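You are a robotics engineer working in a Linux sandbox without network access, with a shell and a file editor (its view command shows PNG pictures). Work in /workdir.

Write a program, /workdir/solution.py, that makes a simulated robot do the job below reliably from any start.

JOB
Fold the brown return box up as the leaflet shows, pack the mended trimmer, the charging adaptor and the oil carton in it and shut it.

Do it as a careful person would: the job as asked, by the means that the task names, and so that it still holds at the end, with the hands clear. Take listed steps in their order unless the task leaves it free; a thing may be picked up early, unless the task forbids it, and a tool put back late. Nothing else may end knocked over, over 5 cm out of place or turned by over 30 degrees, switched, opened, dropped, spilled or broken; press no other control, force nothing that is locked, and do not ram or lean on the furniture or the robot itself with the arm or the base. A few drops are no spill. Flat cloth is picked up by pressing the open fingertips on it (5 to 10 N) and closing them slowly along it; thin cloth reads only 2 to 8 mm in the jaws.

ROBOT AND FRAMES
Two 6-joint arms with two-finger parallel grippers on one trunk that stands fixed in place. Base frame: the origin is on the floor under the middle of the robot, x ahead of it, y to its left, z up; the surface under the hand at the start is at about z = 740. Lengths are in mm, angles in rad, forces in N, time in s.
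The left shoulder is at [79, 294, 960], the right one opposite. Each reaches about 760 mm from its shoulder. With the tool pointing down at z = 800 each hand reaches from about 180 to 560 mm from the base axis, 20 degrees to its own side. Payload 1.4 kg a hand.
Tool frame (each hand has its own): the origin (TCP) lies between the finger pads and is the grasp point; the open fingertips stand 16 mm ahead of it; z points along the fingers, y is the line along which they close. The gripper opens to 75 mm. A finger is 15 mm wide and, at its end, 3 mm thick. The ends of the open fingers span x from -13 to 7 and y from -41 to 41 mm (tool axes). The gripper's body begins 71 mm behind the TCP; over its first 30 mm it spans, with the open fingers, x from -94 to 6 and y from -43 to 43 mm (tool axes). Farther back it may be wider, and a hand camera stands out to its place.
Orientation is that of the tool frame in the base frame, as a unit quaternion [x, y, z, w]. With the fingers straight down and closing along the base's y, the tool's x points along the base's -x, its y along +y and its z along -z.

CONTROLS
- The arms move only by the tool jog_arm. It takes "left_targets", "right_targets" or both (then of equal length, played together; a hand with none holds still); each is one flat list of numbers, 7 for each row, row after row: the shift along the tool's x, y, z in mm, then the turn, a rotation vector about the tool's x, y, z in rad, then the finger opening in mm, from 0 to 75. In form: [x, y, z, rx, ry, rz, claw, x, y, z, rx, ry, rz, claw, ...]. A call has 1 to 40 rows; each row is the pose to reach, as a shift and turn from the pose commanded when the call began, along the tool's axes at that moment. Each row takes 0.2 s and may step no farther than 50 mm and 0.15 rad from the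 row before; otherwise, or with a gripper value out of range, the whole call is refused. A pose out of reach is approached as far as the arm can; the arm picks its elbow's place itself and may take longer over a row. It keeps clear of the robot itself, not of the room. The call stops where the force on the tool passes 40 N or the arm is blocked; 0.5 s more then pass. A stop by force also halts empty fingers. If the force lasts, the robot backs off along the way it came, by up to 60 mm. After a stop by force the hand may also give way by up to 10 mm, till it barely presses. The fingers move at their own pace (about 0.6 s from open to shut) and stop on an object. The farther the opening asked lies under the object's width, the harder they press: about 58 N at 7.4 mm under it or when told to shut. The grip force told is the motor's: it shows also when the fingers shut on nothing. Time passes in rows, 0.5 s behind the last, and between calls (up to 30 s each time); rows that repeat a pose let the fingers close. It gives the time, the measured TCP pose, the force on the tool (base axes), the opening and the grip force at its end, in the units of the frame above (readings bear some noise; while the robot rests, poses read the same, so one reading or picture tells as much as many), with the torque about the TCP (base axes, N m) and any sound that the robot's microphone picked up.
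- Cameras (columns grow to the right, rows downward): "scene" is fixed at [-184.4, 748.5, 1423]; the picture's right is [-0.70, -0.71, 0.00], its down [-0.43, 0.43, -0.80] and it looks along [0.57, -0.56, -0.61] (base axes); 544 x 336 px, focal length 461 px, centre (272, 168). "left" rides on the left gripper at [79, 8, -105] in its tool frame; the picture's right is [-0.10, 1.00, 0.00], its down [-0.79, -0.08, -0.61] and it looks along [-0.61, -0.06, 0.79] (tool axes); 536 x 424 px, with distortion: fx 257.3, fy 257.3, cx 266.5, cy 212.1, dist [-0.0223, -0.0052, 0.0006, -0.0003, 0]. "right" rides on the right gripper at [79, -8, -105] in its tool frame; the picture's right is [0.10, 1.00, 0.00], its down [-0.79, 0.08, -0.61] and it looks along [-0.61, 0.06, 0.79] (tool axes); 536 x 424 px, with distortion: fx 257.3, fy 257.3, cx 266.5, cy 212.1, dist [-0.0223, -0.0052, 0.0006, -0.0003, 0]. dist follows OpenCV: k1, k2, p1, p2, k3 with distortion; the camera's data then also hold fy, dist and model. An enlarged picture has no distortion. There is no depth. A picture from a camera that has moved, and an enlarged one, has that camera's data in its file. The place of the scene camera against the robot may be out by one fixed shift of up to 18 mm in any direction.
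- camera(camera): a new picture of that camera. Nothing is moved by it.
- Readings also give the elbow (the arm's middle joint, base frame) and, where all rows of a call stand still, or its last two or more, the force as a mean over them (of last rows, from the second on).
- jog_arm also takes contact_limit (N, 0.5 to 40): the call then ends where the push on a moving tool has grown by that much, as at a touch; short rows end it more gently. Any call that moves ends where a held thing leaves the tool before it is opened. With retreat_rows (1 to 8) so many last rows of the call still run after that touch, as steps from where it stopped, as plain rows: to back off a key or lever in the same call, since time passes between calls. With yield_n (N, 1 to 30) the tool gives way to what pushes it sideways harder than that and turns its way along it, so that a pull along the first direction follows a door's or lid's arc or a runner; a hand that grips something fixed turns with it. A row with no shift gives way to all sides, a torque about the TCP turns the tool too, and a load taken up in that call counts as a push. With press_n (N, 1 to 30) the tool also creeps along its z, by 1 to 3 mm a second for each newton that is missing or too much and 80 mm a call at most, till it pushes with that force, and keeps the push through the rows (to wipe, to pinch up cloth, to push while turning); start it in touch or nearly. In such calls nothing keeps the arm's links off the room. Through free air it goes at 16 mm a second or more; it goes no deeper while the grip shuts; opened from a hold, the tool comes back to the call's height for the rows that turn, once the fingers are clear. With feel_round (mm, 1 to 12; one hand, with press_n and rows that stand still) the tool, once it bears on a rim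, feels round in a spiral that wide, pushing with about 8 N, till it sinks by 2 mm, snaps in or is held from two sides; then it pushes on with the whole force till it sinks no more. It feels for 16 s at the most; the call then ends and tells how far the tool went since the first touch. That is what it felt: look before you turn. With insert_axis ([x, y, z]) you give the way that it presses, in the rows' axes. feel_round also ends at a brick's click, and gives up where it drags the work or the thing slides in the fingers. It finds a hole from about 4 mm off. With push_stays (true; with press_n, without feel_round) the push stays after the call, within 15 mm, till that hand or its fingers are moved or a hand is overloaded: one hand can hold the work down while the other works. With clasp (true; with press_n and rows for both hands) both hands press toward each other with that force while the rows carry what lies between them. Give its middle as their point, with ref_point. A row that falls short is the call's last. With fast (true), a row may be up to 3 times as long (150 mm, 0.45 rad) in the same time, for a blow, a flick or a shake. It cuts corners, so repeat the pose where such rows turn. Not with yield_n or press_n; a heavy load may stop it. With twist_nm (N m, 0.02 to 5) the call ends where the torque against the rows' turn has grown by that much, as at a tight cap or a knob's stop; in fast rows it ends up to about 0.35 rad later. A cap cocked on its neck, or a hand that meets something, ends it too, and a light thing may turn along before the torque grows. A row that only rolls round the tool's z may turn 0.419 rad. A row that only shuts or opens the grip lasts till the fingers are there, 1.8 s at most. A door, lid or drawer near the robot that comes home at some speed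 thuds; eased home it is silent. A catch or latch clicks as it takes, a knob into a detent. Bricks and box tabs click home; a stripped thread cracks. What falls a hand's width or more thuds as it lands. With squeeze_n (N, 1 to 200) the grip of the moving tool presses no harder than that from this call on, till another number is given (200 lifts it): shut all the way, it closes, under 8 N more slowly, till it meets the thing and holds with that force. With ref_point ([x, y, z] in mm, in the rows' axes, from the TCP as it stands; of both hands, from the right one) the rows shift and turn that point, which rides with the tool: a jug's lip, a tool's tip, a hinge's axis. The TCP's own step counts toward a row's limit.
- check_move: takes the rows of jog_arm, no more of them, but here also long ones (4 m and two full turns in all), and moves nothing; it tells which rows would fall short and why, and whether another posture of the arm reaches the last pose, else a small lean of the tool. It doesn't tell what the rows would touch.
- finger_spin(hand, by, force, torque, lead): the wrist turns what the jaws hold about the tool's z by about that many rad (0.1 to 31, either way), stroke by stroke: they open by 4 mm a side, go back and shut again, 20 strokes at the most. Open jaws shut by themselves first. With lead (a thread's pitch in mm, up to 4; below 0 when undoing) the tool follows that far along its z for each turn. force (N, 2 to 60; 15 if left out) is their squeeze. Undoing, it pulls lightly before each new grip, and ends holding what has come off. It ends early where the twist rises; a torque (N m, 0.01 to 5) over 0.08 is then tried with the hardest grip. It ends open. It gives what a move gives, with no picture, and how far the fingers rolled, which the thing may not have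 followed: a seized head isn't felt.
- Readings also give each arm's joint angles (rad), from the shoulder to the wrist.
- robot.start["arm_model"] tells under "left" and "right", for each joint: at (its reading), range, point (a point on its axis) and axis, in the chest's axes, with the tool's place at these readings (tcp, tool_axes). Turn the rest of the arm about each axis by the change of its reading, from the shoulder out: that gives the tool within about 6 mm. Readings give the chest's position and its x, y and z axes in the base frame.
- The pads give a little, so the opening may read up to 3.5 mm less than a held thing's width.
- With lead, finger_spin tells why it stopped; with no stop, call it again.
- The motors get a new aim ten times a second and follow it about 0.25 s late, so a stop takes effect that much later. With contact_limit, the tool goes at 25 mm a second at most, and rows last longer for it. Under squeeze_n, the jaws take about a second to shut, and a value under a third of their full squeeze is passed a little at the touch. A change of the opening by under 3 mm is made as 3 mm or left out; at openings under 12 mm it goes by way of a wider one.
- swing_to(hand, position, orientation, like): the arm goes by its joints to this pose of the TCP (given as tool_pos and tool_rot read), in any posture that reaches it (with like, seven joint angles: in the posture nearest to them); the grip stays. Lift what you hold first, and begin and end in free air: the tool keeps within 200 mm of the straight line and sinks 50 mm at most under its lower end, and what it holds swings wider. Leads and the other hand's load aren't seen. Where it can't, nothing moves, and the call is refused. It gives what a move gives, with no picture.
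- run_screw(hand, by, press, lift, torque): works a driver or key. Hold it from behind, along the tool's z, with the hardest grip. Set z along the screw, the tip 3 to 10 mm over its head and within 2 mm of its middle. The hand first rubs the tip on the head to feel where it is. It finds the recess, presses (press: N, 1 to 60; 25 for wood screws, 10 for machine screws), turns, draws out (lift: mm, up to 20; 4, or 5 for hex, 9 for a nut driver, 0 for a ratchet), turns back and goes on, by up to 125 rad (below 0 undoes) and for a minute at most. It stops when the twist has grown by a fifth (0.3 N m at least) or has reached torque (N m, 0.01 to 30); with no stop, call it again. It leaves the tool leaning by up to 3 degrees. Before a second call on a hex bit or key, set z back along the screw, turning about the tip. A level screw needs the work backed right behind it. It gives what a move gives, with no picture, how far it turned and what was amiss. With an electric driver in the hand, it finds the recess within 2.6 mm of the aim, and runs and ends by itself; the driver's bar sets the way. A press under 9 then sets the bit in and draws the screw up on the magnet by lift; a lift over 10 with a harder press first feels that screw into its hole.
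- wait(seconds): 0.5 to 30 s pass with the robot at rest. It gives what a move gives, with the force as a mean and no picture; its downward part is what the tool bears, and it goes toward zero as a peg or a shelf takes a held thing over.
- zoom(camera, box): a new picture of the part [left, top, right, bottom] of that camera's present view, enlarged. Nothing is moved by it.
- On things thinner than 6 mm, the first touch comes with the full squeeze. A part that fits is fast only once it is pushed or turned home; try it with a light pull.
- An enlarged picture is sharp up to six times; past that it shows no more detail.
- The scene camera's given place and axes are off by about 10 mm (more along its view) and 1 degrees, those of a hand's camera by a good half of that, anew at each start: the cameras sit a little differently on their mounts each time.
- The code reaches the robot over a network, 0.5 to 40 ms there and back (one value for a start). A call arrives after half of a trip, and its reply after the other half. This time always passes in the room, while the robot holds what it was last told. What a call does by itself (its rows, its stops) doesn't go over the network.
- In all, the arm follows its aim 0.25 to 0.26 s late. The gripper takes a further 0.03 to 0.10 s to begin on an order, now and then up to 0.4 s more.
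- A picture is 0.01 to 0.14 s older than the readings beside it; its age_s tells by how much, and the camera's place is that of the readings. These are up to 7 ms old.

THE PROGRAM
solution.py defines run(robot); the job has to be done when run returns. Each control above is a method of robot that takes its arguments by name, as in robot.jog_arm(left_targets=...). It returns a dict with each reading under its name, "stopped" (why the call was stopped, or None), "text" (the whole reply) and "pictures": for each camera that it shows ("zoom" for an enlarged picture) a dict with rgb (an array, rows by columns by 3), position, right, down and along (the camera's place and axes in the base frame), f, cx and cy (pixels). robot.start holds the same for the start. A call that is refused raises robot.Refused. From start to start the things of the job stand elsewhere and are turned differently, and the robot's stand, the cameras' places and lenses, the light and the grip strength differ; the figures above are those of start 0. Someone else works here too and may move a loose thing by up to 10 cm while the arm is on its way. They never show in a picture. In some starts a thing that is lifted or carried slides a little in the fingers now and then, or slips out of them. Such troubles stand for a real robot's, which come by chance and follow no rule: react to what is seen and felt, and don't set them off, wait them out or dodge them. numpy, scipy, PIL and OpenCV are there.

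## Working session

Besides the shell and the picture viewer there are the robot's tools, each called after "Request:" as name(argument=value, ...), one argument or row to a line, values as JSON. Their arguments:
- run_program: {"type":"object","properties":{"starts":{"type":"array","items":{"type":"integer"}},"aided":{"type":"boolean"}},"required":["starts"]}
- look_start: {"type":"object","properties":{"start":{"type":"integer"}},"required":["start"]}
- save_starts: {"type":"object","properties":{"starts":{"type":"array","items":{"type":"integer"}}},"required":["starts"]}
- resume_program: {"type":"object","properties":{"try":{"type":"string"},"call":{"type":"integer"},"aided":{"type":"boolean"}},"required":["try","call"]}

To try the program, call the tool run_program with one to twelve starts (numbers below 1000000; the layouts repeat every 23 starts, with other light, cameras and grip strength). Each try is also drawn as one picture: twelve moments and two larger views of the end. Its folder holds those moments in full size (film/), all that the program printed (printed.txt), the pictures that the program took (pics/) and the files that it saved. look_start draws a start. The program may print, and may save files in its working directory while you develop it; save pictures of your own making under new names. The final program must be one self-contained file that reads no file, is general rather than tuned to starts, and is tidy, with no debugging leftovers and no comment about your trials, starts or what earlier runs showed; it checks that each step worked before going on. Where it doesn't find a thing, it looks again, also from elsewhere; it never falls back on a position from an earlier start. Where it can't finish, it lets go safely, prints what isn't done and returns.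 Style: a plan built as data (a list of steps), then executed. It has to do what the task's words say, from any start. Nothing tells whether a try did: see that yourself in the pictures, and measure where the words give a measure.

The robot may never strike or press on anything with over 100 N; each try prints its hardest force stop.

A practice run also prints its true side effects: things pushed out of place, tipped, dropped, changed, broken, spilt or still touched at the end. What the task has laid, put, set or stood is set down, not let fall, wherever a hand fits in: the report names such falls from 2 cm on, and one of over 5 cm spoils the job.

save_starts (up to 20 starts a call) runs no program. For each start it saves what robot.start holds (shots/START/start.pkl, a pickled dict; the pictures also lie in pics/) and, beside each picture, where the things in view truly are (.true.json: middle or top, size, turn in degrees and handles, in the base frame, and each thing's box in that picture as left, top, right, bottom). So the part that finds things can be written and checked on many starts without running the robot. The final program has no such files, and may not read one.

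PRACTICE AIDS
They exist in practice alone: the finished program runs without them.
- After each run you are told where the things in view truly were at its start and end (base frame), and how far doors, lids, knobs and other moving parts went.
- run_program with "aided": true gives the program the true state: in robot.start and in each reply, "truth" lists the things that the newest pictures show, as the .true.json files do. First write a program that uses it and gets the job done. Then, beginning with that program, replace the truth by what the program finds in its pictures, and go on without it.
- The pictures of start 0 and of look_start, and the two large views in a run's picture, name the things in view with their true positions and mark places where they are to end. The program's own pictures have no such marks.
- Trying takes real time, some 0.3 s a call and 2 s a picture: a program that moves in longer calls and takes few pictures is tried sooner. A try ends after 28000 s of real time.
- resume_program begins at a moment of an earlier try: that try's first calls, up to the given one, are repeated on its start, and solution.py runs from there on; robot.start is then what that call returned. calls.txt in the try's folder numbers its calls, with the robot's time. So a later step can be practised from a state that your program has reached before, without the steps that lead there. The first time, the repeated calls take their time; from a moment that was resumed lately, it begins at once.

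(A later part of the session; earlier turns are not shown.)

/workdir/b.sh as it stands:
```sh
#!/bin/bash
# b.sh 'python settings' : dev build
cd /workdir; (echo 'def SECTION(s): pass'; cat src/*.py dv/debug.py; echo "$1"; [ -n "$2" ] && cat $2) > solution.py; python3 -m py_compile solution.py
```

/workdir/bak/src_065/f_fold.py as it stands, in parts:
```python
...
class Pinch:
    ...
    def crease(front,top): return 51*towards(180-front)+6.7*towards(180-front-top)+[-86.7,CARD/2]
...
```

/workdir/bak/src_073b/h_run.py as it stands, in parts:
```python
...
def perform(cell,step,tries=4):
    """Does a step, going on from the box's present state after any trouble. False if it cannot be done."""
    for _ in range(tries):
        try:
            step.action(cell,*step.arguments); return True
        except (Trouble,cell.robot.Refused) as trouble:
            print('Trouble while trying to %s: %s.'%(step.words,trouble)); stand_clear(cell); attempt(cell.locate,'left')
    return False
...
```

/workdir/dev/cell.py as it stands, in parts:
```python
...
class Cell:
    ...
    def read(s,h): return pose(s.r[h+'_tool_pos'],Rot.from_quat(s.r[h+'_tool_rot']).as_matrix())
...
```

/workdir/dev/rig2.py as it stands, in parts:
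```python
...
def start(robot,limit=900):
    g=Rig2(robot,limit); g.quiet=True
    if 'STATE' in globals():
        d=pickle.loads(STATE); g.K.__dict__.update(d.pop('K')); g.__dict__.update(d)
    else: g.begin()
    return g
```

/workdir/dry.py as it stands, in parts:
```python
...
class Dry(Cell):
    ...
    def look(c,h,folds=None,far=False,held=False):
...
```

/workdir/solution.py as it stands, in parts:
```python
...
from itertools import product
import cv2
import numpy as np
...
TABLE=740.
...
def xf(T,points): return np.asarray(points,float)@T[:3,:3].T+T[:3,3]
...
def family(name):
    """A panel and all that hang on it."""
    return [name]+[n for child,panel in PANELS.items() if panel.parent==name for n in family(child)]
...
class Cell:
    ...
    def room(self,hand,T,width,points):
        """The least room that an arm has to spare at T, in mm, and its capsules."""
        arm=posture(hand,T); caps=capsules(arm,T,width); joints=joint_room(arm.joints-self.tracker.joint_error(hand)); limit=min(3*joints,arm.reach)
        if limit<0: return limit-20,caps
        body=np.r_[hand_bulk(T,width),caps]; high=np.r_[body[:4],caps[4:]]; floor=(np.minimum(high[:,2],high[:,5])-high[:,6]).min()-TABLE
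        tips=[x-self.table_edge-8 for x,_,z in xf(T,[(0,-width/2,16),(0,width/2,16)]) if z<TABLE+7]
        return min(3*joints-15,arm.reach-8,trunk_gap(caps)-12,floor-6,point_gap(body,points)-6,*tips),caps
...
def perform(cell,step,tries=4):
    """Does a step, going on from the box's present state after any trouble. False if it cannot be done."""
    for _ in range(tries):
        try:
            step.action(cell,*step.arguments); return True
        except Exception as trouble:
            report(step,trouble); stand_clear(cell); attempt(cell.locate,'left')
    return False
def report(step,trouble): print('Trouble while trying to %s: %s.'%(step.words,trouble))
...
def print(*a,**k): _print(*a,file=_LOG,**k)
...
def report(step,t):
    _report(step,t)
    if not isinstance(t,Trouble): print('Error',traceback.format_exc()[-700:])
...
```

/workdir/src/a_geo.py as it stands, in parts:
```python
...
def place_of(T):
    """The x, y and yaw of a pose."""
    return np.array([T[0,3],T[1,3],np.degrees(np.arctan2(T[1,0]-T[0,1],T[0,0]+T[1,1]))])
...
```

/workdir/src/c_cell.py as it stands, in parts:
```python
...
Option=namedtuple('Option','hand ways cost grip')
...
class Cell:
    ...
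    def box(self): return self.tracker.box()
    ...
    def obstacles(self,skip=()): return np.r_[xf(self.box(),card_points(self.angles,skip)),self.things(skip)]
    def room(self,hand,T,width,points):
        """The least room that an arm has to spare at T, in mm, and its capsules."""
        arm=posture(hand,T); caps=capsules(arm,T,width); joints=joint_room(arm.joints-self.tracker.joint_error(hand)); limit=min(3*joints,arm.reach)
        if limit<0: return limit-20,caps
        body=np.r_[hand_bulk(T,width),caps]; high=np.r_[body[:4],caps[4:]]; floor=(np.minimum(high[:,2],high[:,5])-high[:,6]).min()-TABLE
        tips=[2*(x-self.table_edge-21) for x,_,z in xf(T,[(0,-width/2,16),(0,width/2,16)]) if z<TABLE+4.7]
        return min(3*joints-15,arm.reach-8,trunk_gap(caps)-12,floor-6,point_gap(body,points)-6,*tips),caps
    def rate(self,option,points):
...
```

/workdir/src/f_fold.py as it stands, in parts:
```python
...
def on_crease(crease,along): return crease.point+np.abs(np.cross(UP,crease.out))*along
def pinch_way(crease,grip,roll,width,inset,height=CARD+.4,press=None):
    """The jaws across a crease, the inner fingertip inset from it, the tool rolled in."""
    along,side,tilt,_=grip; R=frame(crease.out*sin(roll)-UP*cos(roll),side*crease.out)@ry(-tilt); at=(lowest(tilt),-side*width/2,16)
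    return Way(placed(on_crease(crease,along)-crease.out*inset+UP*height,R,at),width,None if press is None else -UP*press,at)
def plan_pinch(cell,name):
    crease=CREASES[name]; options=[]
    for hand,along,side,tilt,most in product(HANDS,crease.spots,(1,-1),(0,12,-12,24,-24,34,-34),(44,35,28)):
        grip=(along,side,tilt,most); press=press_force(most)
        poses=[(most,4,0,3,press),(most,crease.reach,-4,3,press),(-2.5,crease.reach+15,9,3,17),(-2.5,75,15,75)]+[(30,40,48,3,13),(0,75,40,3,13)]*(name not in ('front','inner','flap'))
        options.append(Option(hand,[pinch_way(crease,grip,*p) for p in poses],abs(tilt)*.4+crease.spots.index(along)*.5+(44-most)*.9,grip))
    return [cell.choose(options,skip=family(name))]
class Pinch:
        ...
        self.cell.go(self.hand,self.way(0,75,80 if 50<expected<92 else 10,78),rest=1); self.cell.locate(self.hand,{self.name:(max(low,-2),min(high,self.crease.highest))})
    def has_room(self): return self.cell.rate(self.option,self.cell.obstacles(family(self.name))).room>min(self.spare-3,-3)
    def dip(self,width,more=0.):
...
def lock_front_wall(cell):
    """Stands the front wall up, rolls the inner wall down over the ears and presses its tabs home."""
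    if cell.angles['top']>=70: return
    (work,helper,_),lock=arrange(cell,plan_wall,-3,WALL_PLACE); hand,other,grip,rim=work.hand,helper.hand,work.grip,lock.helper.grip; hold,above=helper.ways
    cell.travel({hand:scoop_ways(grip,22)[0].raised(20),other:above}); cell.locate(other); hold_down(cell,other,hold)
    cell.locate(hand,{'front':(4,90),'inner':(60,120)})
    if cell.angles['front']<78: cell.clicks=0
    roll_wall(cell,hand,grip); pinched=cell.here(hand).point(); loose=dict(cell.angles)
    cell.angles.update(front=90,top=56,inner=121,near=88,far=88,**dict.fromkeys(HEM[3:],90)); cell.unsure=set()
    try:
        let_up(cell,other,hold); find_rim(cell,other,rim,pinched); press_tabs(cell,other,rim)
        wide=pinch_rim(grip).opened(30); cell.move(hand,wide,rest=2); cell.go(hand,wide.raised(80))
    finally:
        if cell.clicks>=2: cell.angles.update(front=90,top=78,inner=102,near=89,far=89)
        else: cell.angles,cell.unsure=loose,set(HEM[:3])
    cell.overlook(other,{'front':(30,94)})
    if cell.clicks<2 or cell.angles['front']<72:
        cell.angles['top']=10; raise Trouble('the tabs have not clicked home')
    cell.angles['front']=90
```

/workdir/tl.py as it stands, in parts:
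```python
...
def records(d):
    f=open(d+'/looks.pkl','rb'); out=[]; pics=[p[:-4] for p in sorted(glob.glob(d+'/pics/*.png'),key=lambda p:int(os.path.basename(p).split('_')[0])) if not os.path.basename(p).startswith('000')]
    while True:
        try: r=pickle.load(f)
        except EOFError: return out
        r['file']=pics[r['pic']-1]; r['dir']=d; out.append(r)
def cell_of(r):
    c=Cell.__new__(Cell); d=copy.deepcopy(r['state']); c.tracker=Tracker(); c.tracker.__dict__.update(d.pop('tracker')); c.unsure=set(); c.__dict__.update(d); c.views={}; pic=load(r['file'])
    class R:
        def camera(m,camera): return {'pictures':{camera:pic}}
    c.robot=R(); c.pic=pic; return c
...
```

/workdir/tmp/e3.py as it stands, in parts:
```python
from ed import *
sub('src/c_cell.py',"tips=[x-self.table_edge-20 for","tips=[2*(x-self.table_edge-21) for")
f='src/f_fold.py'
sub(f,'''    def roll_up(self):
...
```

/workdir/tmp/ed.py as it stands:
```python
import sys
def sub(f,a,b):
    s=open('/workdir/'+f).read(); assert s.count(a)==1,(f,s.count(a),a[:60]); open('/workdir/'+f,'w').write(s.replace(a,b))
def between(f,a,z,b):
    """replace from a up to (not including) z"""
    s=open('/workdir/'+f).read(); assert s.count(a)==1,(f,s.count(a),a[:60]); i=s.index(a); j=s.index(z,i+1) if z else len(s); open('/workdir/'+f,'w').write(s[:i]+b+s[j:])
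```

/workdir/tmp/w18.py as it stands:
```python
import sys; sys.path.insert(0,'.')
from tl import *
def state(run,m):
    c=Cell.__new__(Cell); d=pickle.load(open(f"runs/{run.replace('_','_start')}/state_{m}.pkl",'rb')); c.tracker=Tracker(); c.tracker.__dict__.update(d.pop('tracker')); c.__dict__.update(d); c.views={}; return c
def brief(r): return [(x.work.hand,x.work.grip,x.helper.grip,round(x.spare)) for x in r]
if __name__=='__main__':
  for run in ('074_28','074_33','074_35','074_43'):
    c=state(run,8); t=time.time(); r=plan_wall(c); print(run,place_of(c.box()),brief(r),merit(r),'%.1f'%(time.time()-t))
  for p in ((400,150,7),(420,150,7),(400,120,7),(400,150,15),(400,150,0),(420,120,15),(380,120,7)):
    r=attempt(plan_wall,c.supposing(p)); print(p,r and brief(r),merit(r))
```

```bash
cd /workdir; cat > tmp/e4.py <<'E'
from ed import *
sub('src/c_cell.py',"tips=[2*(x-self.table_edge-21) for","tips=[x-self.table_edge-8 for")
sub('src/c_cell.py',"if z<TABLE+4.7]","if z<TABLE+7]")
f='src/f_fold.py'
sub(f,"""        options.append(Option(hand,[pinch_way(crease,grip,*p) for p in poses],abs(tilt)*.4+crease.spots.index(along)*.5+(44-most)*.9,grip))
""","""        brink=xf(cell.box(),on_crease(crease,along)+crease.out*(crease.reach+6))[0]-cell.table_edge
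        cost=abs(tilt)*.4+crease.spots.index(along)*.5+(44-most)*.9+max(21-brink,0)*2.5
        options.append(Option(hand,[pinch_way(crease,grip,*p) for p in poses],cost,grip))
""")
sub(f,"    def has_room(self): return self.cell.rate(self.option,self.cell.obstacles(family(self.name))).room>min(self.spare-3,-3)","    def has_room(self): return self.cell.rate(self.option,self.cell.obstacles(family(self.name))).room>min(self.spare-3,-3)")
E
PYTHONPATH=tmp python3 tmp/e4.py; cat > fmt.py <<'E'
"""Builds the tidy solution from src/."""
import ast,os,re,sys,textwrap
W=118
src=''.join(open('src/'+f).read() for f in sorted(os.listdir('src')) if f.endswith('.py'))
src=src.replace("report(step,trouble); stand_clear","print('Trouble while trying to %s: %s.'%(step.words,trouble)); stand_clear")
src=re.sub(r"def report\(.*\n","",src)
tree=ast.parse(src)
class FStrings(ast.NodeTransformer):
    def visit_BinOp(s,n):
        s.generic_visit(n)
        if isinstance(n.op,ast.Mod) and isinstance(n.left,ast.Constant) and isinstance(n.left.value,str):
            args=n.right.elts if isinstance(n.right,ast.Tuple) else [n.right]; parts=n.left.value.split('%s'); assert len(parts)==len(args)+1
            if any("'" in ast.unparse(a) for a in args): return n
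            v=[]
            for p,a in zip(parts,args+[None]):
                if p: v.append(ast.Constant(p))
                if a is not None: v.append(ast.FormattedValue(a,-1,None))
            return ast.JoinedStr(v)
        return n
tree=ast.fix_missing_locations(FStrings().visit(tree))
OPEN,CLOSE='([{',')]}'
def scan(t):
    """(index, char, depth) outside strings"""
    d=0; q=None
    for i,c in enumerate(t):
        if q:
            if c==q and t[i-1]!='\\': q=None
            continue
        if c in '\'"': q=c; continue
        if c in CLOSE: d-=1
        yield i,c,d
        if c in OPEN: d+=1
def top(t): return {i for i,c,d in scan(t) if d==0 and c not in OPEN+CLOSE}
def groups(t):
    out=[]
    for i,c,d in scan(t):
        if d==0 and c in OPEN: a=i
        if d==0 and c in CLOSE: out.append((a,i))
    return out
def cut(t,pattern,after=False):
    ok=top(t); at=[m.end() if after else m.start() for m in re.finditer(pattern,t) if m.start() in ok]
    return [t[a:b].strip() for a,b in zip([0]+at,at+[len(t)])] if at else None
def fill(parts,n):
    lines=[]; cur=''
    for p in parts:
        if cur and n+len(cur)+1+len(p)<=W: cur+=' '+p; continue
        if cur: lines.append(' '*n+cur)
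        cur=p
        if n+len(p)>W: lines+=inner(p,n,False); cur=''
    return lines+[' '*n+cur]*bool(cur)
def inner(t,n,commas=True):
    """text inside brackets"""
    if n+len(t)<=W: return [' '*n+t]
    comp=cut(t,r' for ')
    if comp:
        parts=comp[:1]+[q for p in comp[1:] for q in (cut(p,r' if ') or [p])]
        return [l for p in parts for l in (inner(p,n) if not p.startswith('for ') else bracket(p,n))]
    if commas and not t.startswith('lambda'):
        parts=cut(t,r', ',True)
        if parts:
            if max(map(len,parts))>34: return [l for p in parts for l in inner(p,n,False)]
            return fill(parts,n)
    for pattern in (r' (if|else) ',r' or ',r' and ',r' (<=|>=|<|>|==) ',r' \| ',r' & ',r' [+-] '):
        parts=cut(t,pattern)
        if parts: return fill(parts,n)
    return bracket(t,n)
def bracket(t,n):
    if n+len(t)<=W: return [' '*n+t]
    gs=[g for g in groups(t) if g[1]-g[0]>1 and n+g[0]<W]
    if not gs: return [' '*n+t]
    a,b=max(gs,key=lambda g:g[1]-g[0])
    while t[a+1] in OPEN and groups(t[a+1:b])[0][1]==b-a-2: a,b=a+1,b-1
    return [' '*n+t[:a+1]]+inner(t[a+1:b],n+4)+bracket(t[b:],n)
def expr(e):
    t=ast.unparse(e)
    return t[1:-1] if isinstance(e,ast.Tuple) and len(e.elts)>1 else t
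def line(head,e,tail,n):
    t=expr(e)
    if n+len(head+t+tail)<=W: return [' '*n+head+t+tail]
    gs=groups(t); a,b=max(gs,key=lambda g:g[1]-g[0]) if gs else (0,0)
    if isinstance(e,(ast.Call,ast.List,ast.Dict,ast.ListComp,ast.DictComp,ast.SetComp,ast.Subscript,ast.Attribute)) or b-a>.72*len(t) and not isinstance(e,ast.Tuple): return bracket(head+t+tail,n)
    return [' '*n+head+'(']+inner(t,n+4)+[' '*n+')'+tail]
def doc(s,n):
    paras=[' '.join(p.split()) for p in s.strip().split('\n\n')]; p=' '*n
    if len(paras)==1 and n+len(paras[0])+6<=W: return [p+'"""'+paras[0]+'"""']
    if len(paras)==1 and '. ' in paras[0]: a,b=paras[0].split('. ',1); paras=[a+'.',b]
    out=textwrap.wrap('"""'+paras[0],W,initial_indent=p,subsequent_indent=p)
    for q in paras[1:]: out+=['']+textwrap.wrap(q,W,initial_indent=p,subsequent_indent=p)
    return out+[p+'"""']
def target(e): return expr(e) if not (isinstance(e,ast.Tuple) and len(e.elts)==1) else ast.unparse(e)
def simple(e): return not any(isinstance(x,ast.Starred) for x in e.elts)
def split(s):
    """a, b = x, y as two statements where that is the same and the line is long"""
    if isinstance(s,ast.Assign) and len(s.targets)==1 and isinstance(s.targets[0],ast.Tuple) and isinstance(s.value,ast.Tuple) and simple(s.value) and simple(s.targets[0]) and len(ast.unparse(s))>84:
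        ts,vs=s.targets[0].elts,s.value.elts
        if not any(re.search(r'(?<![\w.])'+re.escape(ast.unparse(t))+r'\b',ast.unparse(v)) for i,t in enumerate(ts) for v in vs[i+1:]): return [ast.Assign([t],v,lineno=0) for t,v in zip(ts,vs)]
    return [s]
def block(body,n,kind='code'):
    out=[]; p=' '*n; last=None
    for k,s in enumerate(x for s in body for x in split(s)):
        is_def=isinstance(s,(ast.FunctionDef,ast.ClassDef)); section=isinstance(s,ast.Expr) and isinstance(s.value,ast.Call) and getattr(s.value.func,'id','')=='SECTION'
        now='def' if is_def else 'section' if section else 'doc' if isinstance(s,ast.Expr) and isinstance(s.value,ast.Constant) else 'import' if isinstance(s,(ast.Import,ast.ImportFrom)) else 'code'
        if k:
            if 'def' in (now,last) or now=='section': out+=['']*(2 if n==0 else 1)
            elif last=='section' or last=='doc' and kind!='code' or now=='import' and ast.unparse(s)=='import cv2': out+=['']
        last=now
        if section: out.append(('# --- %s '%s.value.args[0].value).ljust(W,'-'))
        elif now=='doc': out+=doc(s.value.value,n)
        elif isinstance(s,ast.FunctionDef):
            args=ast.unparse(s.args); out+=[p+'@'+ast.unparse(d) for d in s.decorator_list]+bracket('def %s(%s):'%(s.name,args),n)+block(s.body,n+4)
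        elif isinstance(s,ast.ClassDef): out+=[p+'class %s%s:'%(s.name,'(%s)'%', '.join(map(ast.unparse,s.bases)) if s.bases else '')]+block(s.body,n+4,'class')
        elif isinstance(s,ast.If):
            word='if '
            while True:
                out+=line(word,s.test,':',n)+block(s.body,n+4)
                if len(s.orelse)==1 and isinstance(s.orelse[0],ast.If): s=s.orelse[0]; word='elif '
                else: break
            if s.orelse: out+=[p+'else:']+block(s.orelse,n+4)
        elif isinstance(s,(ast.For,ast.While)):
            if isinstance(s,ast.While): out+=line('while ',s.test,':',n)
            elif isinstance(s.iter,ast.Tuple): out+=bracket('for %s in %s:'%(target(s.target),ast.unparse(s.iter)),n)
            else: out+=line('for %s in '%target(s.target),s.iter,':',n)
            out+=block(s.body,n+4)+([p+'else:']+block(s.orelse,n+4) if s.orelse else [])
        elif isinstance(s,ast.Try):
            out+=[p+'try:']+block(s.body,n+4)
            for h in s.handlers: out+=[p+'except %s%s:'%(ast.unparse(h.type),' as '+h.name if h.name else '')]+block(h.body,n+4)
            assert not s.orelse
            if s.finalbody: out+=[p+'finally:']+block(s.finalbody,n+4)
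        elif isinstance(s,ast.Assign):
            head=''.join(target(t)+' = ' for t in s.targets)
            out+=bracket(head+ast.unparse(s.value),n) if isinstance(s.value,ast.Tuple) and n==0 and not isinstance(s.targets[0],ast.Tuple) else line(head,s.value,'',n)
        elif isinstance(s,ast.AugAssign): t=ast.unparse(s); out+=line(t[:len(t)-len(ast.unparse(s.value))],s.value,'',n)
        elif isinstance(s,ast.Return) and s.value: out+=line('return ',s.value,'',n)
        elif isinstance(s,ast.Expr): out+=line('',s.value,'',n)
        else: out+=bracket(ast.unparse(s),n)
    return out
text='\n'.join(block(tree.body,0,'module'))+'\n'
text=re.sub(r"'((?:[^'\n]*\\\\[^'\n]*))'",lambda m:"r'"+m[1].replace('\\\\','\\')+"'",text)
class Norm(ast.NodeTransformer):
    def visit_Expr(s,n): return ast.Pass() if isinstance(n.value,ast.Constant) else None if isinstance(n.value,ast.Call) and getattr(n.value.func,'id','')=='SECTION' else n
    def visit_Assign(s,n): return split(n)
assert ast.dump(Norm().visit(ast.parse(text)))==ast.dump(Norm().visit(ast.parse(ast.unparse(tree)))),'differs'
out=sys.argv[1] if len(sys.argv)>1 else 'solution.py'; open(out,'w').write(text)
print(len(text.split('\n')),'lines; too long:',[i+1 for i,l in enumerate(text.split('\n')) if len(l)>120])
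names=[n.name for n in ast.walk(tree) if isinstance(n,(ast.FunctionDef,ast.ClassDef))]+[t.id for s in tree.body if isinstance(s,ast.Assign) for x in s.targets for t in ast.walk(x) if isinstance(t,ast.Name)]
print('unused:',[n for n in names if len(re.findall(r'\b'+n+r'\b',text))<2])
E
python3 fmt.py tmp/clean.py; sed -n '1,30p;1500,1640p' tmp/clean.py
```

```text
3000 lines; too long: []
unused: ['run']
"""Folds the return box up, packs the three things in it and shuts it.

Lengths are in mm, forces in N and angles in degrees unless a name says otherwise. The box frame has its origin on the
table under the middle of the base panel, u (x) towards the far side wall and v (y) towards the lid. A fold angle is 0
when the panel lies flat and 90 when it stands square.
"""

import copy
import re
from collections import namedtuple
from itertools import product

import cv2
import numpy as np
from scipy.spatial.distance import cdist
from scipy.spatial.transform import Rotation


# --- Geometry -------------------------------------------------------------------------------------------------------

EU, EV, UP = np.eye(3)
DOWN = np.diag([-1.0, 1, -1])
TABLE = 740.0
CARD = 2.6


def sin(degrees):
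    return np.sin(np.radians(degrees))


        start, top, end = self.leaflet[[0, 15, -16]]
        return (points - start) @ unit(np.cross(top - start, end - start))

    def spot(self, view, camera, name):
        """A thing's pose in a picture, and the quality of the fit."""
        return find_item(
            view, camera, name, lambda point: self.bears(point) and self.before_leaflet(np.r_[point, TABLE]) > -10
        )

    def supposing(self, place, **angles):
        """A copy to plan with, in which the box lies elsewhere or is folded otherwise."""
        other = copy.copy(self)
        other.tracker = copy.deepcopy(self.tracker)
        other.tracker.x[:3] = place
        other.angles = {**self.angles, **angles}
        return other


# --- Finding the things ---------------------------------------------------------------------------------------------

SURVEY = ((300, 195, 1000, 0), (410, 170, 1010, 24), (265, 150, 975, -7), (350, 260, 1030, 12), (330, 120, 1000, 6))
FOUND = 0.62


def map_table(cell, shots):
    """Takes the table top, its near edge and the leaflet from the pictures.

    False while they do not show the leaflet.
    """
    top = np.zeros_like(cell.table)
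    edges = []
    feet = [foot for foot in (find_leaflet(*shot) for shot in shots) if foot is not None]
    for view, camera in shots:
        shown, table, card = from_above(view, camera, view.table, view.card > 0.5)
        green = cv2.morphologyEx((shown & table).astype(np.uint8), cv2.MORPH_OPEN, np.ones((5, 5), np.uint8)) > 0
        top |= green
        first = green.argmax(0)
        columns = np.arange(len(first))
        edges += list(
            TABLE_X[
                first[
                    green.any(0) & (first > 3) & shown[first - 4, columns] & ~card[first - 2, columns]
                    & (np.abs(TABLE_Y - 50) < 300)
                ]
            ]
        )
    if not feet or not top.any():
        return False
    start, end = min(feet, key=lambda foot: foot[1, 1] - foot[0, 1])
    back = np.r_[unit(end - start)[::-1] * [1, -1] * 0.5, 1]
    cell.leaflet = np.array([
        (*point, TABLE) + back * height for point in np.linspace(start, end, 25) for height in range(0, 271, 18)
    ])
    nearest = TABLE_X[top.any(1).argmax()]
    edges = [x for x in edges if x < nearest + 35]
    cell.table_edge = np.median(edges) if len(edges) > 25 else nearest
    cell.table = cv2.fillConvexPoly(top.astype(np.uint8), cv2.convexHull(np.argwhere(top)[:, ::-1]), 1) > 0
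    return True


def survey(cell):
    """Finds the blank, the table top, the leaflet and the things to pack."""
    shots = []
    mapped = False
    for count, (x, y, z, tilt) in enumerate(SURVEY, 1):
        attempt(
            cell.travel,
            {
                hand: Way(inv(cell.box()) @ pose([x, side * y, z], DOWN @ ry(-tilt)), 75)
                for hand, side in zip(HANDS, (1, -1))
            }
        )
        for hand in HANDS:
            if not shots:
                cell.tracker.set_box(on_table(420, 130, 15), 15, 3)
            if cell.look(hand, far=not shots):
                shots.append((cell.views[hand], cell.camera(hand)))
        mapped = count > 1 and map_table(cell, shots)
        if mapped:
            found = {name: max((cell.spot(*shot, name) for shot in shots), key=lambda fit: fit[1]) for name in ITEMS}
            cell.items = {name: T for name, (T, quality) in found.items() if quality > FOUND}
            if len(cell.items) == len(ITEMS) and len(cell.mounts) == 2 and (cell.table_edge > 220 or count > 2):
                return
    if not mapped:
        raise Trouble('the %s is not to be seen' % ('leaflet' if shots else 'blank'))


def find(cell, name):
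    """Looks for a thing where it was last seen, then over the rest of the table."""
    last = [cell.items.pop(name)[:3, 3]] if name in cell.items else []
    for point in last + [cell.box()[:3, 3]] + [
        (x, y, TABLE) for y in (-170, -330, 0) for x in (cell.table_edge + 110, cell.table_edge + 290)
    ]:
        try:
            choice = cell.choose([o for hand in HANDS for o in cell.viewpoints(hand, xf(inv(cell.box()), point))])
        except Trouble:
            continue
        hand = choice.work.hand
        cell.travel({hand: choice.work.ways[0], OTHER[hand]: choice.helper.ways[0]})
        cell.look(hand)
        T, quality = cell.spot(cell.views[hand], cell.camera(hand), name)
        if quality > FOUND:
            cell.items[name] = T
            return
    raise Trouble(f'the {name} is not to be seen')


# --- Holding and sliding the box ------------------------------------------------------------------------------------

HOME = np.array([412, 135, 0.0])
WALL_PLACE = np.array([392, 150, 14.0])
PACKING = np.array([412, 105, 4.0])


def press_force(lean, most=17.0):
    """The hardest push on the table that a hand leaning this much can make without sliding."""
    return min(most, 6.8 / sin(max(lean, 1)))


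def holds(points, press=15.0, height=CARD + 0.4, yaws=range(-150, 181, 30), width=75.0):
    """Options for holding the blank down at one of these points with the open fingertips."""
    options = []
    for hand, (i, point), yaw, lean in product(HANDS, enumerate(points), yaws, (0, 20, -20, 36, -36)):
        at = lowest(lean), 0, 16
        way = Way(
            placed([*point, height], rz(yaw) @ DOWN @ ry(-lean), at), width, -UP * press_force(abs(lean), press), at
        )
        options.append(Option(hand, [way, way.raised(85)], i * 0.7 + abs(lean) * 0.12, (point, yaw, lean)))
    return options


def hold_down(cell, hand, way):
    cell.go(hand, way.raised(8), step=30)
    cell.move(hand, way.raised(0), way, step=8, rest=1)


def let_up(cell, hand, way):
    cell.move(hand, way.raised(0), step=15)
    cell.go(hand, way.raised(85))
```

```bash
cd /workdir; cat > tmp/w28.py <<'E'
import sys; sys.path.insert(0,'.'); sys.path.insert(0,'tmp')
from w18 import *
for d in sorted(glob.glob('runs/07[1-7]_*')):
    try: R=[r for r in records(d) if 'hand' in r and r['pic']<=2 and r['far']]
    except Exception as e: continue
    for r in R[:1]:
        c=cell_of(r); ok=c.look(r['hand'],r['folds'],r['far']); b=r['box']; v=c.views[r['hand']]; k=v.card>-.9
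        print(d[5:],ok,place_of(c.box())-[*b['centre'][:2],b['yaw']] if b else None,'card>.5: %.2f'%((v.card>.5).sum()/k.sum()),end=' | ')
E
cat dry.py | head -60; (python3 tmp/w28.py > tmp/a.out 2>&1 &); timeout 200 python3 dry.py 2 2>&1 | tail -12 | cut -c1-200; cat tmp/a.out
```

```text
"""dry.py STARTS: plans the whole job on a mock robot"""
import os,sys,pickle,time,io,contextlib,traceback
os.environ['OMP_NUM_THREADS']=os.environ['OPENBLAS_NUM_THREADS']='1'
SECTION=lambda s:None
for f in sorted(os.listdir('src')):
    if f.endswith('.py'): exec(compile(open('src/'+f).read(),'src/'+f,'exec'))
from vt import truth,trueB
np.set_printoptions(precision=0,suppress=True,linewidth=200)
TN={'trimmer':'mended trimmer','adaptor':'charging adaptor','oil carton':'oil carton'}
ENV=pickle.load(open('tmp/env.pkl','rb')); V='-v' in sys.argv
def callers():
    f=sys._getframe(1); out=[]
    while f: out.append(f); f=f.f_back
    return out
def within(name): return next((f for f in callers() if f.f_code.co_name==name),None)
class Mock:
    Refused=KeyboardInterrupt
    def __init__(m,s): m.start=pickle.load(open(f'shots/{s}/start.pkl','rb')); m.r=dict(m.start,stopped=None,text=''); m.n=m.rows=0
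    def T(m,h): return pose(m.r[h+'_tool_pos'],Rotation.from_quat(m.r[h+'_tool_rot']).as_matrix())
    def jog_arm(m,**k):
        m.n+=1; T0={h:m.T(h) for h in HANDS}; T=dict(T0); w={h:m.r[h+'_width'] for h in HANDS}; rows={h:np.reshape(k[h+'_targets'],(-1,7)) for h in HANDS if h+'_targets' in k}; worst=[99]*4
        for h,r in rows.items():
            d=np.diff(np.r_[np.zeros((1,7)),r],axis=0); assert len(r)<=40 and np.linalg.norm(d[:,:3],axis=1).max()<50
        for i in range(len(list(rows.values())[0])):
            m.rows+=1
            for h in rows: r=rows[h][i]; T[h]=T0[h]@untwist(np.r_[r[:3],np.degrees(r[3:6])]); w[h]=r[6]
            arms={h:posture(h,T[h]) for h in HANDS}; caps={h:capsules(arms[h],T[h],w[h]) for h in HANDS}
            worst=np.minimum(worst,[arm_gap(*caps.values()),min(trunk_gap(caps[h]) for h in rows),min(min(joint_room(arms[h].joints),arms[h].reach) for h in rows),min(point_gap(np.r_[caps[h],hand_bulk(T[h],w[h])],m.leaflet) for h in rows)])
        if (worst<[3,2,0,3]).any(): print('  !%s'%'<'.join(f.f_code.co_name for f in callers()[2:6] if f.f_code.co_name not in('move','play')),worst,end='')
        m.r=dict(m.r,text='click, click' if within('press_tabs') and within('press_tabs').f_locals.get('force')==29 else '')
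        for h in HANDS:
            if h in rows:
                if w[h]<1 and (f:=within('carry')): w[h]=ITEMS[f.f_locals['name']].size[1]
                elif w[h]<1 and (within('lift_lid')): w[h]=2.6
                elif w[h]==3: w[h]=9
                elif within('roll_up') and (k.get('squeeze_n') in(10,11,12) or k.get('swivel')): w[h]=58
            m.r[h+'_tool_pos']=T[h][:3,3]; m.r[h+'_tool_rot']=Rotation.from_matrix(T[h][:3,:3]).as_quat(); m.r[h+'_width']=w[h]
        return m.r
    def wait(m,**k): return m.r
class Dry(Cell):
    looks=0
    def view(c,h): c.looks+=1; c.views[h]=None
    def lag(c,h,way): return np.zeros(3)
    def spot(c,v,cam,name): return c.items[name],1.
    def look(c,h,folds=None,far=False,held=False):
        c.looks+=1; c.views[h]=None; a=c.angles
        for n in folds or ():
            if within('roll_up'): a[n]+=19
            elif f:=within('press_over'): a[n]=79 if n in('far','near') else 92
            elif ' ear' in n and 'wide' in within('fold_ear').f_locals: a[n]=86
            elif n=='inner' and folds[n]==(0,110): a[n]=91
            elif n=='front' and folds[n]==(0,50): a[n]=26
        return True
def survey(c):
    c.tracker.set_box(trueB(S),1,1); T=truth(S); c.__dict__.update(ENV[S]); c.items={n:on_table(*T[t]['centre'][:2],T[t]['yaw']) for n,t in TN.items()}; c.robot.leaflet=c.leaflet
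    c.table[:]=(TABLE_X>c.table_edge)[:,None]&(TABLE_Y>-450)
    c.travel({hand:Way(inv(c.box())@pose([410,side*170,1010],DOWN@ry(-24)),75) for hand,side in zip(HANDS,(1,-1))})
PLAN[0]=PLAN[0]._replace(action=survey); _slide,_arrange,_aside=slide,arrange,set_aside
def slide(c,goal): print(' >%s'%place_of(goal),end=''); _slide(c,goal)
def set_aside(c,n): print(' aside:'+n[0],end=''); _aside(c,n); print(place_of(c.items[n]),end='')
2 edge 170 [324. 239.  30.] |su l17/0 >[332. 225. -24.] l2/6 |fbe l25/4 |nbe l25/4 |ffe r17/4 |nfe aside:t[ 390. -220.   53.] >[432. 165.   0.] r25/6 |inn >[392. 150.  14.] r12/7+r14/2 l3/6 r24/5 |fro
071_start11 True [ -8.4 -16.3  -4.8] card>.5: 0.38 | 071_start14 True [-6.  -9.5 -2.5] card>.5: 0.31 | 071_start19 True [1.2 2.3 0.4] card>.5: 0.70 | 071_start20 True [-2.   8.3  1.2] card>.5: 0.35 | 072_start1 True [4.9 9.9 4.9] card>.5: 0.35 | 072_start10 True [-2.5  3.6 -0.9] card>.5: 0.60 | 072_start17 True [-0.5  9.4 -1.3] card>.5: 0.61 | 072_start7 True [0.7 8.3 4. ] card>.5: 0.39 | 073_start10 True [-2.6  3.6 -0.9] card>.5: 0.60 | 073_start12 True [-7.8 -0.3  1. ] card>.5: 0.48 | 073_start2 True [-1.3 -2.7  3.5] card>.5: 0.54 | 073_start7 True [1.  8.7 4.1] card>.5: 0.38 | 074_start28 True [-4.1  6.4  0.4] card>.5: 0.56 | 074_start33 True [-1.7  3.5 -0.2] card>.5: 0.66 | 074_start35 True [-4.7  5.7  1.6] card>.5: 0.39 | 074_start43 True [-2.1  8.5  1.3] card>.5: 0.42 | 077_start25 True [-1.5 -2.4  3.4] card>.5: 0.56 | 077_start30 True [0.9 9.1 4.3] card>.5: 0.34 | 077_start37 True [-5.1 -8.8 -2.4] card>.5: 0.33 | 077_start39 True [ -0.4 -15.7  -0.7] card>.5: 0.29 | 
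```

```bash
cd /workdir; mkdir -p bak; cp -r src bak/src_078; ./b.sh 'LIMIT=1750'
```

```text
(no output)
```

Request:
run_program(
  starts=[60,62,51,54],
  aided=true,
)

```text
start 60: the program crashed; ended at 1876 s after 1158 calls; force stops 0; side effects: none; picture: runs/078_start60/film.png
truly, at the start (base frame, mm): brown return box middle [529.0, 60.0, 741.0], turned 29.0 degrees; mended trimmer middle [603.0, -262.0, 752.0], turned 80.0 degrees; brown return box inside top [528.0, 62.0, 743.0], turned 29.0 degrees; charging adaptor middle [473.0, -240.0, 752.0], turned 155.0 degrees; oil carton middle [362.0, -202.0, 752.0], turned -33.0 degrees; brown return box left back ear middle [364.0, 97.0, 741.0], turned to 0.0 degrees (shut 90.0, open 0.0); brown return box left lid wing middle [320.0, 200.0, 741.0], turned to 0.0 degrees (shut 90.0, open 0.0); brown return box left side middle [417.0, -1.0, 741.0], turned to 0.0 degrees (shut 90.0, open 0.0); brown return box left front ear middle [472.0, -99.0, 741.0], turned to -0.0 degrees (shut 90.0, open 0.0); brown return box back wall middle [475.0, 159.0, 741.0], turned to -0.0 degrees (shut 90.0, open 0.0); brown return box lid middle [424.0, 253.0, 741.0], turned to 0.0 degrees (shut 90.0, open 0.0); brown return box lid flap middle [374.0, 343.0, 741.0], turned to 0.0 degrees (shut 90.0, open 0.0); brown return box wall top middle [597.0, -63.0, 741.0], turned to -0.0 degrees (shut 90.0, open 0.0); brown return box front wall middle [583.0, -38.0, 741.0], turned to -0.0 degrees (shut 90.0, open 0.0); brown return box inner wall middle [610.0, -88.0, 741.0], turned to -0.0 degrees (shut 90.0, open 0.0); brown return box right back ear middle [587.0, 219.0, 741.0], turned to 0.0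 degrees (shut 90.0, open 0.0)
truly, at the end (base frame, mm): brown return box middle [440.0, 113.0, 741.0], turned -16.0 degrees; mended trimmer middle [442.0, 129.0, 755.0], turned 73.0 degrees; brown return box inside top [441.0, 115.0, 743.0], turned -16.0 degrees; charging adaptor middle [382.0, 125.0, 755.0], turned -104.0 degrees; oil carton middle [498.0, 100.0, 755.0], turned 74.0 degrees; brown return box left lid wing middle [368.0, 217.0, 859.0], turned to 86.1 degrees (shut 90.0, open 0.0); brown return box lid flap middle [457.0, 171.0, 939.0], turned to 78.9 degrees (shut 90.0, open 0.0); brown return box left side middle [337.0, 143.0, 767.0], turned to 77.4 degrees (shut 90.0, open 0.0); brown return box left front ear middle [341.0, 52.0, 773.0], turned to 84.9 degrees (shut 90.0, open 0.0); brown return box left back ear middle [388.0, 217.0, 773.0], turned to 85.3 degrees (shut 90.0, open 0.0); brown return box lid middle [468.0, 209.0, 861.0], turned to 52.0 degrees (shut 90.0, open 0.0); brown return box inner wall middle [411.0, 12.0, 795.0], turned to 69.9 degrees (shut 90.0, open 0.0); brown return box wall top middle [405.0, -8.0, 778.0], turned to 35.8 degrees (shut 90.0, open 0.0); brown return box front wall middle [411.0, 11.0, 758.0], turned to 40.7 degrees (shut 90.0, open 0.0); brown return box back wall middle [469.0, 212.0, 761.0], turned to 51.1 degrees (shut 90.0, open 0.0); brown return box right lid wing middle [556.0, 163.0, 859.0], turned to 88.8 degrees (shut 90.0, open 0.0)
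truly, parts that move: brown return box left back ear turns from 90 (shut) to 0 (open) degrees: 0 at the start, -1.2 to 147.5 on the way, 85.3 at the end; brown return box left lid wing turns from 90 (shut) to 0 (open) degrees: 0 at the start, 0 to 151.8 on the way, 86.1 at the end; brown return box left side turns from 90 (shut) to 0 (open) degrees: 0 at the start, 0 to 133.6 on the way, 77.4 at the end; brown return box left front ear turns from 90 (shut) to 0 (open) degrees: -0 at the start, -1.2 to 147.5 on the way, 84.9 at the end; brown return box back wall turns from 90 (shut) to 0 (open) degrees: -0 at the start, -0.8 to 90.5 on the way, 51.1 at the end; brown return box lid turns from 90 (shut) to 0 (open) degrees: 0 at the start, -0.4 to 86.5 on the way, 52 at the end; brown return box lid flap turns from 90 (shut) to 0 (open) degrees: 0 at the start, 0 to 138.8 on the way, 78.9 at the end; brown return box wall top turns from 90 (shut) to 0 (open) degrees: -0 at the start, -0.7 to 80 on the way, 35.8 at the end

start 62: the program crashed; ended at 1827 s after 1008 calls; force stops 0; side effects: none; picture: runs/078_start62/film.png
truly, at the start (base frame, mm): brown return box middle [489.0, 90.0, 741.0], turned 7.0 degrees; mended trimmer middle [567.0, -153.0, 752.0], turned -156.0 degrees; brown return box inside top [489.0, 91.0, 743.0], turned 7.0 degrees; charging adaptor middle [694.0, -199.0, 752.0], turned 163.0 degrees; oil carton middle [436.0, -190.0, 752.0], turned -124.0 degrees; brown return box left back ear middle [349.0, 184.0, 741.0], turned to 0.0 degrees (shut 90.0, open 0.0); brown return box left side middle [363.0, 73.0, 741.0], turned to 0.0 degrees (shut 90.0, open 0.0); brown return box left front ear middle [378.0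, -38.0, 741.0], turned to -0.0 degrees (shut 90.0, open 0.0); brown return box left lid wing middle [345.0, 295.0, 741.0], turned to 0.0 degrees (shut 90.0, open 0.0); brown return box inner wall middle [511.0, -78.0, 741.0], turned to -0.0 degrees (shut 90.0, open 0.0); brown return box back wall middle [475.0, 201.0, 741.0], turned to -0.0 degrees (shut 90.0, open 0.0); brown return box wall top middle [507.0, -50.0, 741.0], turned to -0.0 degrees (shut 90.0, open 0.0); brown return box front wall middle [504.0, -22.0, 741.0], turned to -0.0 degrees (shut 90.0, open 0.0); brown return box lid middle [461.0, 307.0, 741.0], turned to 0.0 degrees (shut 90.0, open 0.0); brown return box right back ear middle [601.0, 217.0, 741.0], turned to 0.0 degrees (shut 90.0, open 0.0); brown return box lid flap middle [448.0, 409.0, 741.0], turned to 0.0 degrees (shut 90.0, open 0.0)
truly, at the end (base frame, mm): brown return box middle [445.0, 105.0, 742.0], turned 4.0 degrees; mended trimmer middle [567.0, -153.0, 752.0], turned -156.0 degrees; brown return box inside top [444.0, 107.0, 743.0], turned 4.0 degrees; charging adaptor middle [694.0, -199.0, 752.0], turned 163.0 degrees; brown return box wall top middle [451.0, 22.0, 793.0], turned to 74.2 degrees (shut 90.0, open 0.0); brown return box inner wall middle [451.0, 25.0, 769.0], turned to 104.7 degrees (shut 90.0, open 0.0); brown return box front wall middle [451.0, 18.0, 767.0], turned to 89.7 degrees (shut 90.0, open 0.0); brown return box lid middle [428.0, 324.0, 741.0], turned to 0.0 degrees (shut 90.0, open 0.0); brown return box lid flap middle [421.0, 413.0, 761.0], turned to 67.0 degrees (shut 90.0, open 0.0); brown return box left side middle [343.0, 97.0, 767.0], turned to 88.5 degrees (shut 90.0, open 0.0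); brown return box right front ear middle [524.0, 27.0, 768.0], turned to 89.6 degrees (shut 90.0, open 0.0); brown return box right lid wing middle [522.0, 334.0, 761.0], turned to 96.2 degrees (shut 90.0, open 0.0); brown return box left lid wing middle [325.0, 319.0, 761.0], turned to 73.7 degrees (shut 90.0, open 0.0); brown return box back wall middle [436.0, 217.0, 742.0], turned to -0.0 degrees (shut 90.0, open 0.0); brown return box right side middle [546.0, 113.0, 767.0], turned to 88.5 degrees (shut 90.0, open 0.0); brown return box left back ear middle [365.0, 185.0, 768.0], turned to 85.1 degrees (shut 90.0, open 0.0)
truly, parts that move: brown return box left back ear turns from 90 (shut) to 0 (open) degrees: 0 at the start, -6.3 to 149.1 on the way, 85.1 at the end; brown return box left side turns from 90 (shut) to 0 (open) degrees: 0 at the start, 0 to 136.8 on the way, 88.5 at the end; brown return box left front ear turns from 90 (shut) to 0 (open) degrees: -0 at the start, -6.3 to 146.6 on the way, 89.6 at the end; brown return box left lid wing turns from 90 (shut) to 0 (open) degrees: 0 at the start, 0 to 117.9 on the way, 73.7 at the end; brown return box inner wall turns from 90 (shut) to 0 (open) degrees: -0 at the start, -0.1 to 144.8 on the way, 104.7 at the end; brown return box back wall turns from 90 (shut) to 0 (open) degrees: -0 at the start, -3.2 to 0.5 on the way, -0 at the end; brown return box wall top turns from 90 (shut) to 0 (open) degrees: -0 at the start, -0.5 to 79.4 on the way, 74.2 at the end; brown return box front wall turns from 90 (shut) to 0 (open) degrees: -0 at the start, -0.2 to 90.6 on the way, 89.7 at the end

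start 51: the program ran to its end; ended at 1368 s after 816 calls; force stops 0; side effects: none; picture: runs/078_start51/film.png
truly, at the start (base frame, mm): brown return box middle [380.0, 27.0, 741.0], turned 4.0 degrees; mended trimmer middle [527.0, -190.0, 752.0], turned -167.0 degrees; brown return box inside top [380.0, 29.0, 743.0], turned 4.0 degrees; charging adaptor middle [296.0, -235.0, 752.0], turned -32.0 degrees; oil carton middle [384.0, -363.0, 752.0], turned 89.0 degrees; brown return box left side middle [253.0, 19.0, 741.0], turned to 0.0 degrees (shut 90.0, open 0.0); brown return box left front ear middle [261.0, -94.0, 741.0], turned to -0.0 degrees (shut 90.0, open 0.0); brown return box left back ear middle [245.0, 130.0, 741.0], turned to 0.0 degrees (shut 90.0, open 0.0); brown return box front wall middle [388.0, -85.0, 741.0], turned to -0.0 degrees (shut 90.0, open 0.0); brown return box back wall middle [372.0, 139.0, 741.0], turned to -0.0 degrees (shut 90.0, open 0.0); brown return box wall top middle [390.0, -113.0, 741.0], turned to -0.0 degrees (shut 90.0, open 0.0); brown return box inner wall middle [392.0, -142.0, 741.0], turned to -0.0 degrees (shut 90.0, open 0.0); brown return box right side middle [507.0, 36.0, 741.0], turned to 0.0 degrees (shut 90.0, open 0.0); brown return box left lid wing middle [248.0, 241.0, 741.0], turned to 0.0 degrees (shut 90.0, open 0.0); brown return box right front ear middle [514.0, -76.0, 741.0], turned to -0.0 degrees (shut 90.0, open 0.0); brown return box lid middle [365.0, 246.0, 741.0], turned to 0.0 degrees (shut 90.0, open 0.0)
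truly, at the end (base frame, mm): brown return box middle [415.0, 102.0, 741.0], turned 3.0 degrees; mended trimmer middle [415.0, 116.0, 755.0], turned -89.0 degrees; brown return box inside top [415.0, 104.0, 743.0], turned 3.0 degrees; charging adaptor middle [351.0, 109.0, 755.0], turned 93.0 degrees; oil carton middle [469.0, 106.0, 755.0], turned -87.0 degrees; brown return box left back ear middle [337.0, 182.0, 767.0], turned to 89.4 degrees (shut 90.0, open 0.0); brown return box back wall middle [410.0, 190.0, 767.0], turned to 87.5 degrees (shut 90.0, open 0.0); brown return box right back ear middle [484.0, 190.0, 767.0], turned to 89.4 degrees (shut 90.0, open 0.0); brown return box left lid wing middle [319.0, 101.0, 773.0], turned to 92.4 degrees (shut 90.0, open 0.0); brown return box lid middle [414.0, 110.0, 793.0], turned to 92.4 degrees (shut 90.0, open 0.0); brown return box left side middle [313.0, 97.0, 767.0], turned to 89.2 degrees (shut 90.0, open 0.0); brown return box left front ear middle [347.0, 15.0, 767.0], turned to 89.6 degrees (shut 90.0, open 0.0); brown return box wall top middle [419.0, 19.0, 793.0], turned to 77.3 degrees (shut 90.0, open 0.0); brown return box front wall middle [419.0, 16.0, 767.0], turned to 89.6 degrees (shut 90.0, open 0.0); brown return box inner wall middle [419.0, 23.0, 769.0], turned to 101.7 degrees (shut 90.0, open 0.0); brown return box lid flap middle [419.0, 27.0, 772.0], turned to 87.3 degrees (shut 90.0, open 0.0)
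truly, parts that move: brown return box left side turns from 90 (shut) to 0 (open) degrees: 0 at the start, 0 to 135.5 on the way, 89.2 at the end; brown return box left front ear turns from 90 (shut) to 0 (open) degrees: -0 at the start, -2.2 to 150.4 on the way, 89.6 at the end; brown return box left back ear turns from 90 (shut) to 0 (open) degrees: 0 at the start, -2.2 to 147.1 on the way, 89.4 at the end; brown return box front wall turns from 90 (shut) to 0 (open) degrees: -0 at the start, -0.2 to 90.6 on the way, 89.6 at the end; brown return box back wall turns from 90 (shut) to 0 (open) degrees: -0 at the start, -1.6 to 90.5 on the way, 87.5 at the end; brown return box wall top turns from 90 (shut) to 0 (open) degrees: -0 at the start, -0.6 to 80.2 on the way, 77.3 at the end; brown return box inner wall turns from 90 (shut) to 0 (open) degrees: -0 at the start, -0.3 to 145.3 on the way, 101.7 at the end; brown return box right side turns from 90 (shut) to 0 (open) degrees: 0 at the start, 0 to 136 on the way, 88.7 at the end

start 54: the program ran to its end; ended at 1881 s after 1117 calls; force stops 3, the hardest at 40 N; side effects: none; picture: runs/078_start54/film.png
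truly, at the start (base frame, mm): brown return box middle [477.0, 83.0, 741.0], turned -2.0 degrees; mended trimmer middle [581.0, -183.0, 752.0], turned -12.0 degrees; brown return box inside top [477.0, 85.0, 743.0], turned -2.0 degrees; charging adaptor middle [417.0, -340.0, 752.0], turned -156.0 degrees; oil carton middle [537.0, -309.0, 752.0], turned -112.0 degrees; brown return box left side middle [349.0, 88.0, 741.0], turned to 0.0 degrees (shut 90.0, open 0.0); brown return box left front ear middle [346.0, -25.0, 741.0], turned to -0.0 degrees (shut 90.0, open 0.0); brown return box left back ear middle [353.0, 199.0, 741.0], turned to 0.0 degrees (shut 90.0, open 0.0); brown return box front wall middle [473.0, -29.0, 741.0], turned to -0.0 degrees (shut 90.0, open 0.0); brown return box wall top middle [472.0, -58.0, 741.0], turned to -0.0 degrees (shut 90.0, open 0.0); brown return box inner wall middle [471.0, -86.0, 741.0], turned to -0.0 degrees (shut 90.0, open 0.0); brown return box back wall middle [480.0, 196.0, 741.0], turned to -0.0 degrees (shut 90.0, open 0.0); brown return box left lid wing middle [367.0, 310.0, 741.0], turned to 0.0 degrees (shut 90.0, open 0.0); brown return box lid middle [484.0, 303.0, 741.0], turned to 0.0 degrees (shut 90.0, open 0.0); brown return box right side middle [604.0, 79.0, 741.0], turned to 0.0 degrees (shut 90.0, open 0.0); brown return box right front ear middle [600.0, -33.0, 741.0], turned to -0.0 degrees (shut 90.0, open 0.0)
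truly, at the end (base frame, mm): brown return box middle [418.0, 101.0, 741.0], turned 2.0 degrees; mended trimmer middle [418.0, 103.0, 755.0], turned 92.0 degrees; brown return box inside top [418.0, 103.0, 743.0], turned 2.0 degrees; charging adaptor middle [365.0, 97.0, 755.0], turned -88.0 degrees; oil carton middle [473.0, 111.0, 755.0], turned -88.0 degrees; brown return box left back ear middle [341.0, 182.0, 767.0], turned to 89.5 degrees (shut 90.0, open 0.0); brown return box back wall middle [414.0, 189.0, 767.0], turned to 87.5 degrees (shut 90.0, open 0.0); brown return box right back ear middle [488.0, 187.0, 767.0], turned to 89.5 degrees (shut 90.0, open 0.0); brown return box left lid wing middle [321.0, 101.0, 773.0], turned to 90.9 degrees (shut 90.0, open 0.0); brown return box left side middle [316.0, 97.0, 767.0], turned to 89.3 degrees (shut 90.0, open 0.0); brown return box lid middle [417.0, 108.0, 793.0], turned to 92.4 degrees (shut 90.0, open 0.0); brown return box left front ear middle [348.0, 15.0, 767.0], turned to 89.6 degrees (shut 90.0, open 0.0); brown return box wall top middle [421.0, 17.0, 793.0], turned to 77.0 degrees (shut 90.0, open 0.0); brown return box front wall middle [421.0, 14.0, 767.0], turned to 89.6 degrees (shut 90.0, open 0.0); brown return box inner wall middle [421.0, 21.0, 769.0], turned to 101.9 degrees (shut 90.0, open 0.0); brown return box lid flap middle [421.0, 26.0, 771.0], turned to 87.3 degrees (shut 90.0, open 0.0)
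truly, parts that move: brown return box left side turns from 90 (shut) to 0 (open) degrees: 0 at the start, 0 to 139.5 on the way, 89.3 at the end; brown return box left front ear turns from 90 (shut) to 0 (open) degrees: -0 at the start, -11.5 to 151.5 on the way, 89.6 at the end; brown return box left back ear turns from 90 (shut) to 0 (open) degrees: 0 at the start, -11.4 to 143.1 on the way, 89.5 at the end; brown return box front wall turns from 90 (shut) to 0 (open) degrees: -0 at the start, -0.2 to 90.8 on the way, 89.6 at the end; brown return box wall top turns from 90 (shut) to 0 (open) degrees: -0 at the start, -0.6 to 80 on the way, 77 at the end; brown return box inner wall turns from 90 (shut) to 0 (open) degrees: -0 at the start, -0.1 to 149.1 on the way, 101.9 at the end; brown return box back wall turns from 90 (shut) to 0 (open) degrees: -0 at the start, -2.3 to 90.5 on the way, 87.5 at the end; brown return box left lid wing turns from 90 (shut) to 0 (open) degrees: 0 at the start, 0 to 156.3 on the way, 90.9 at the end
```

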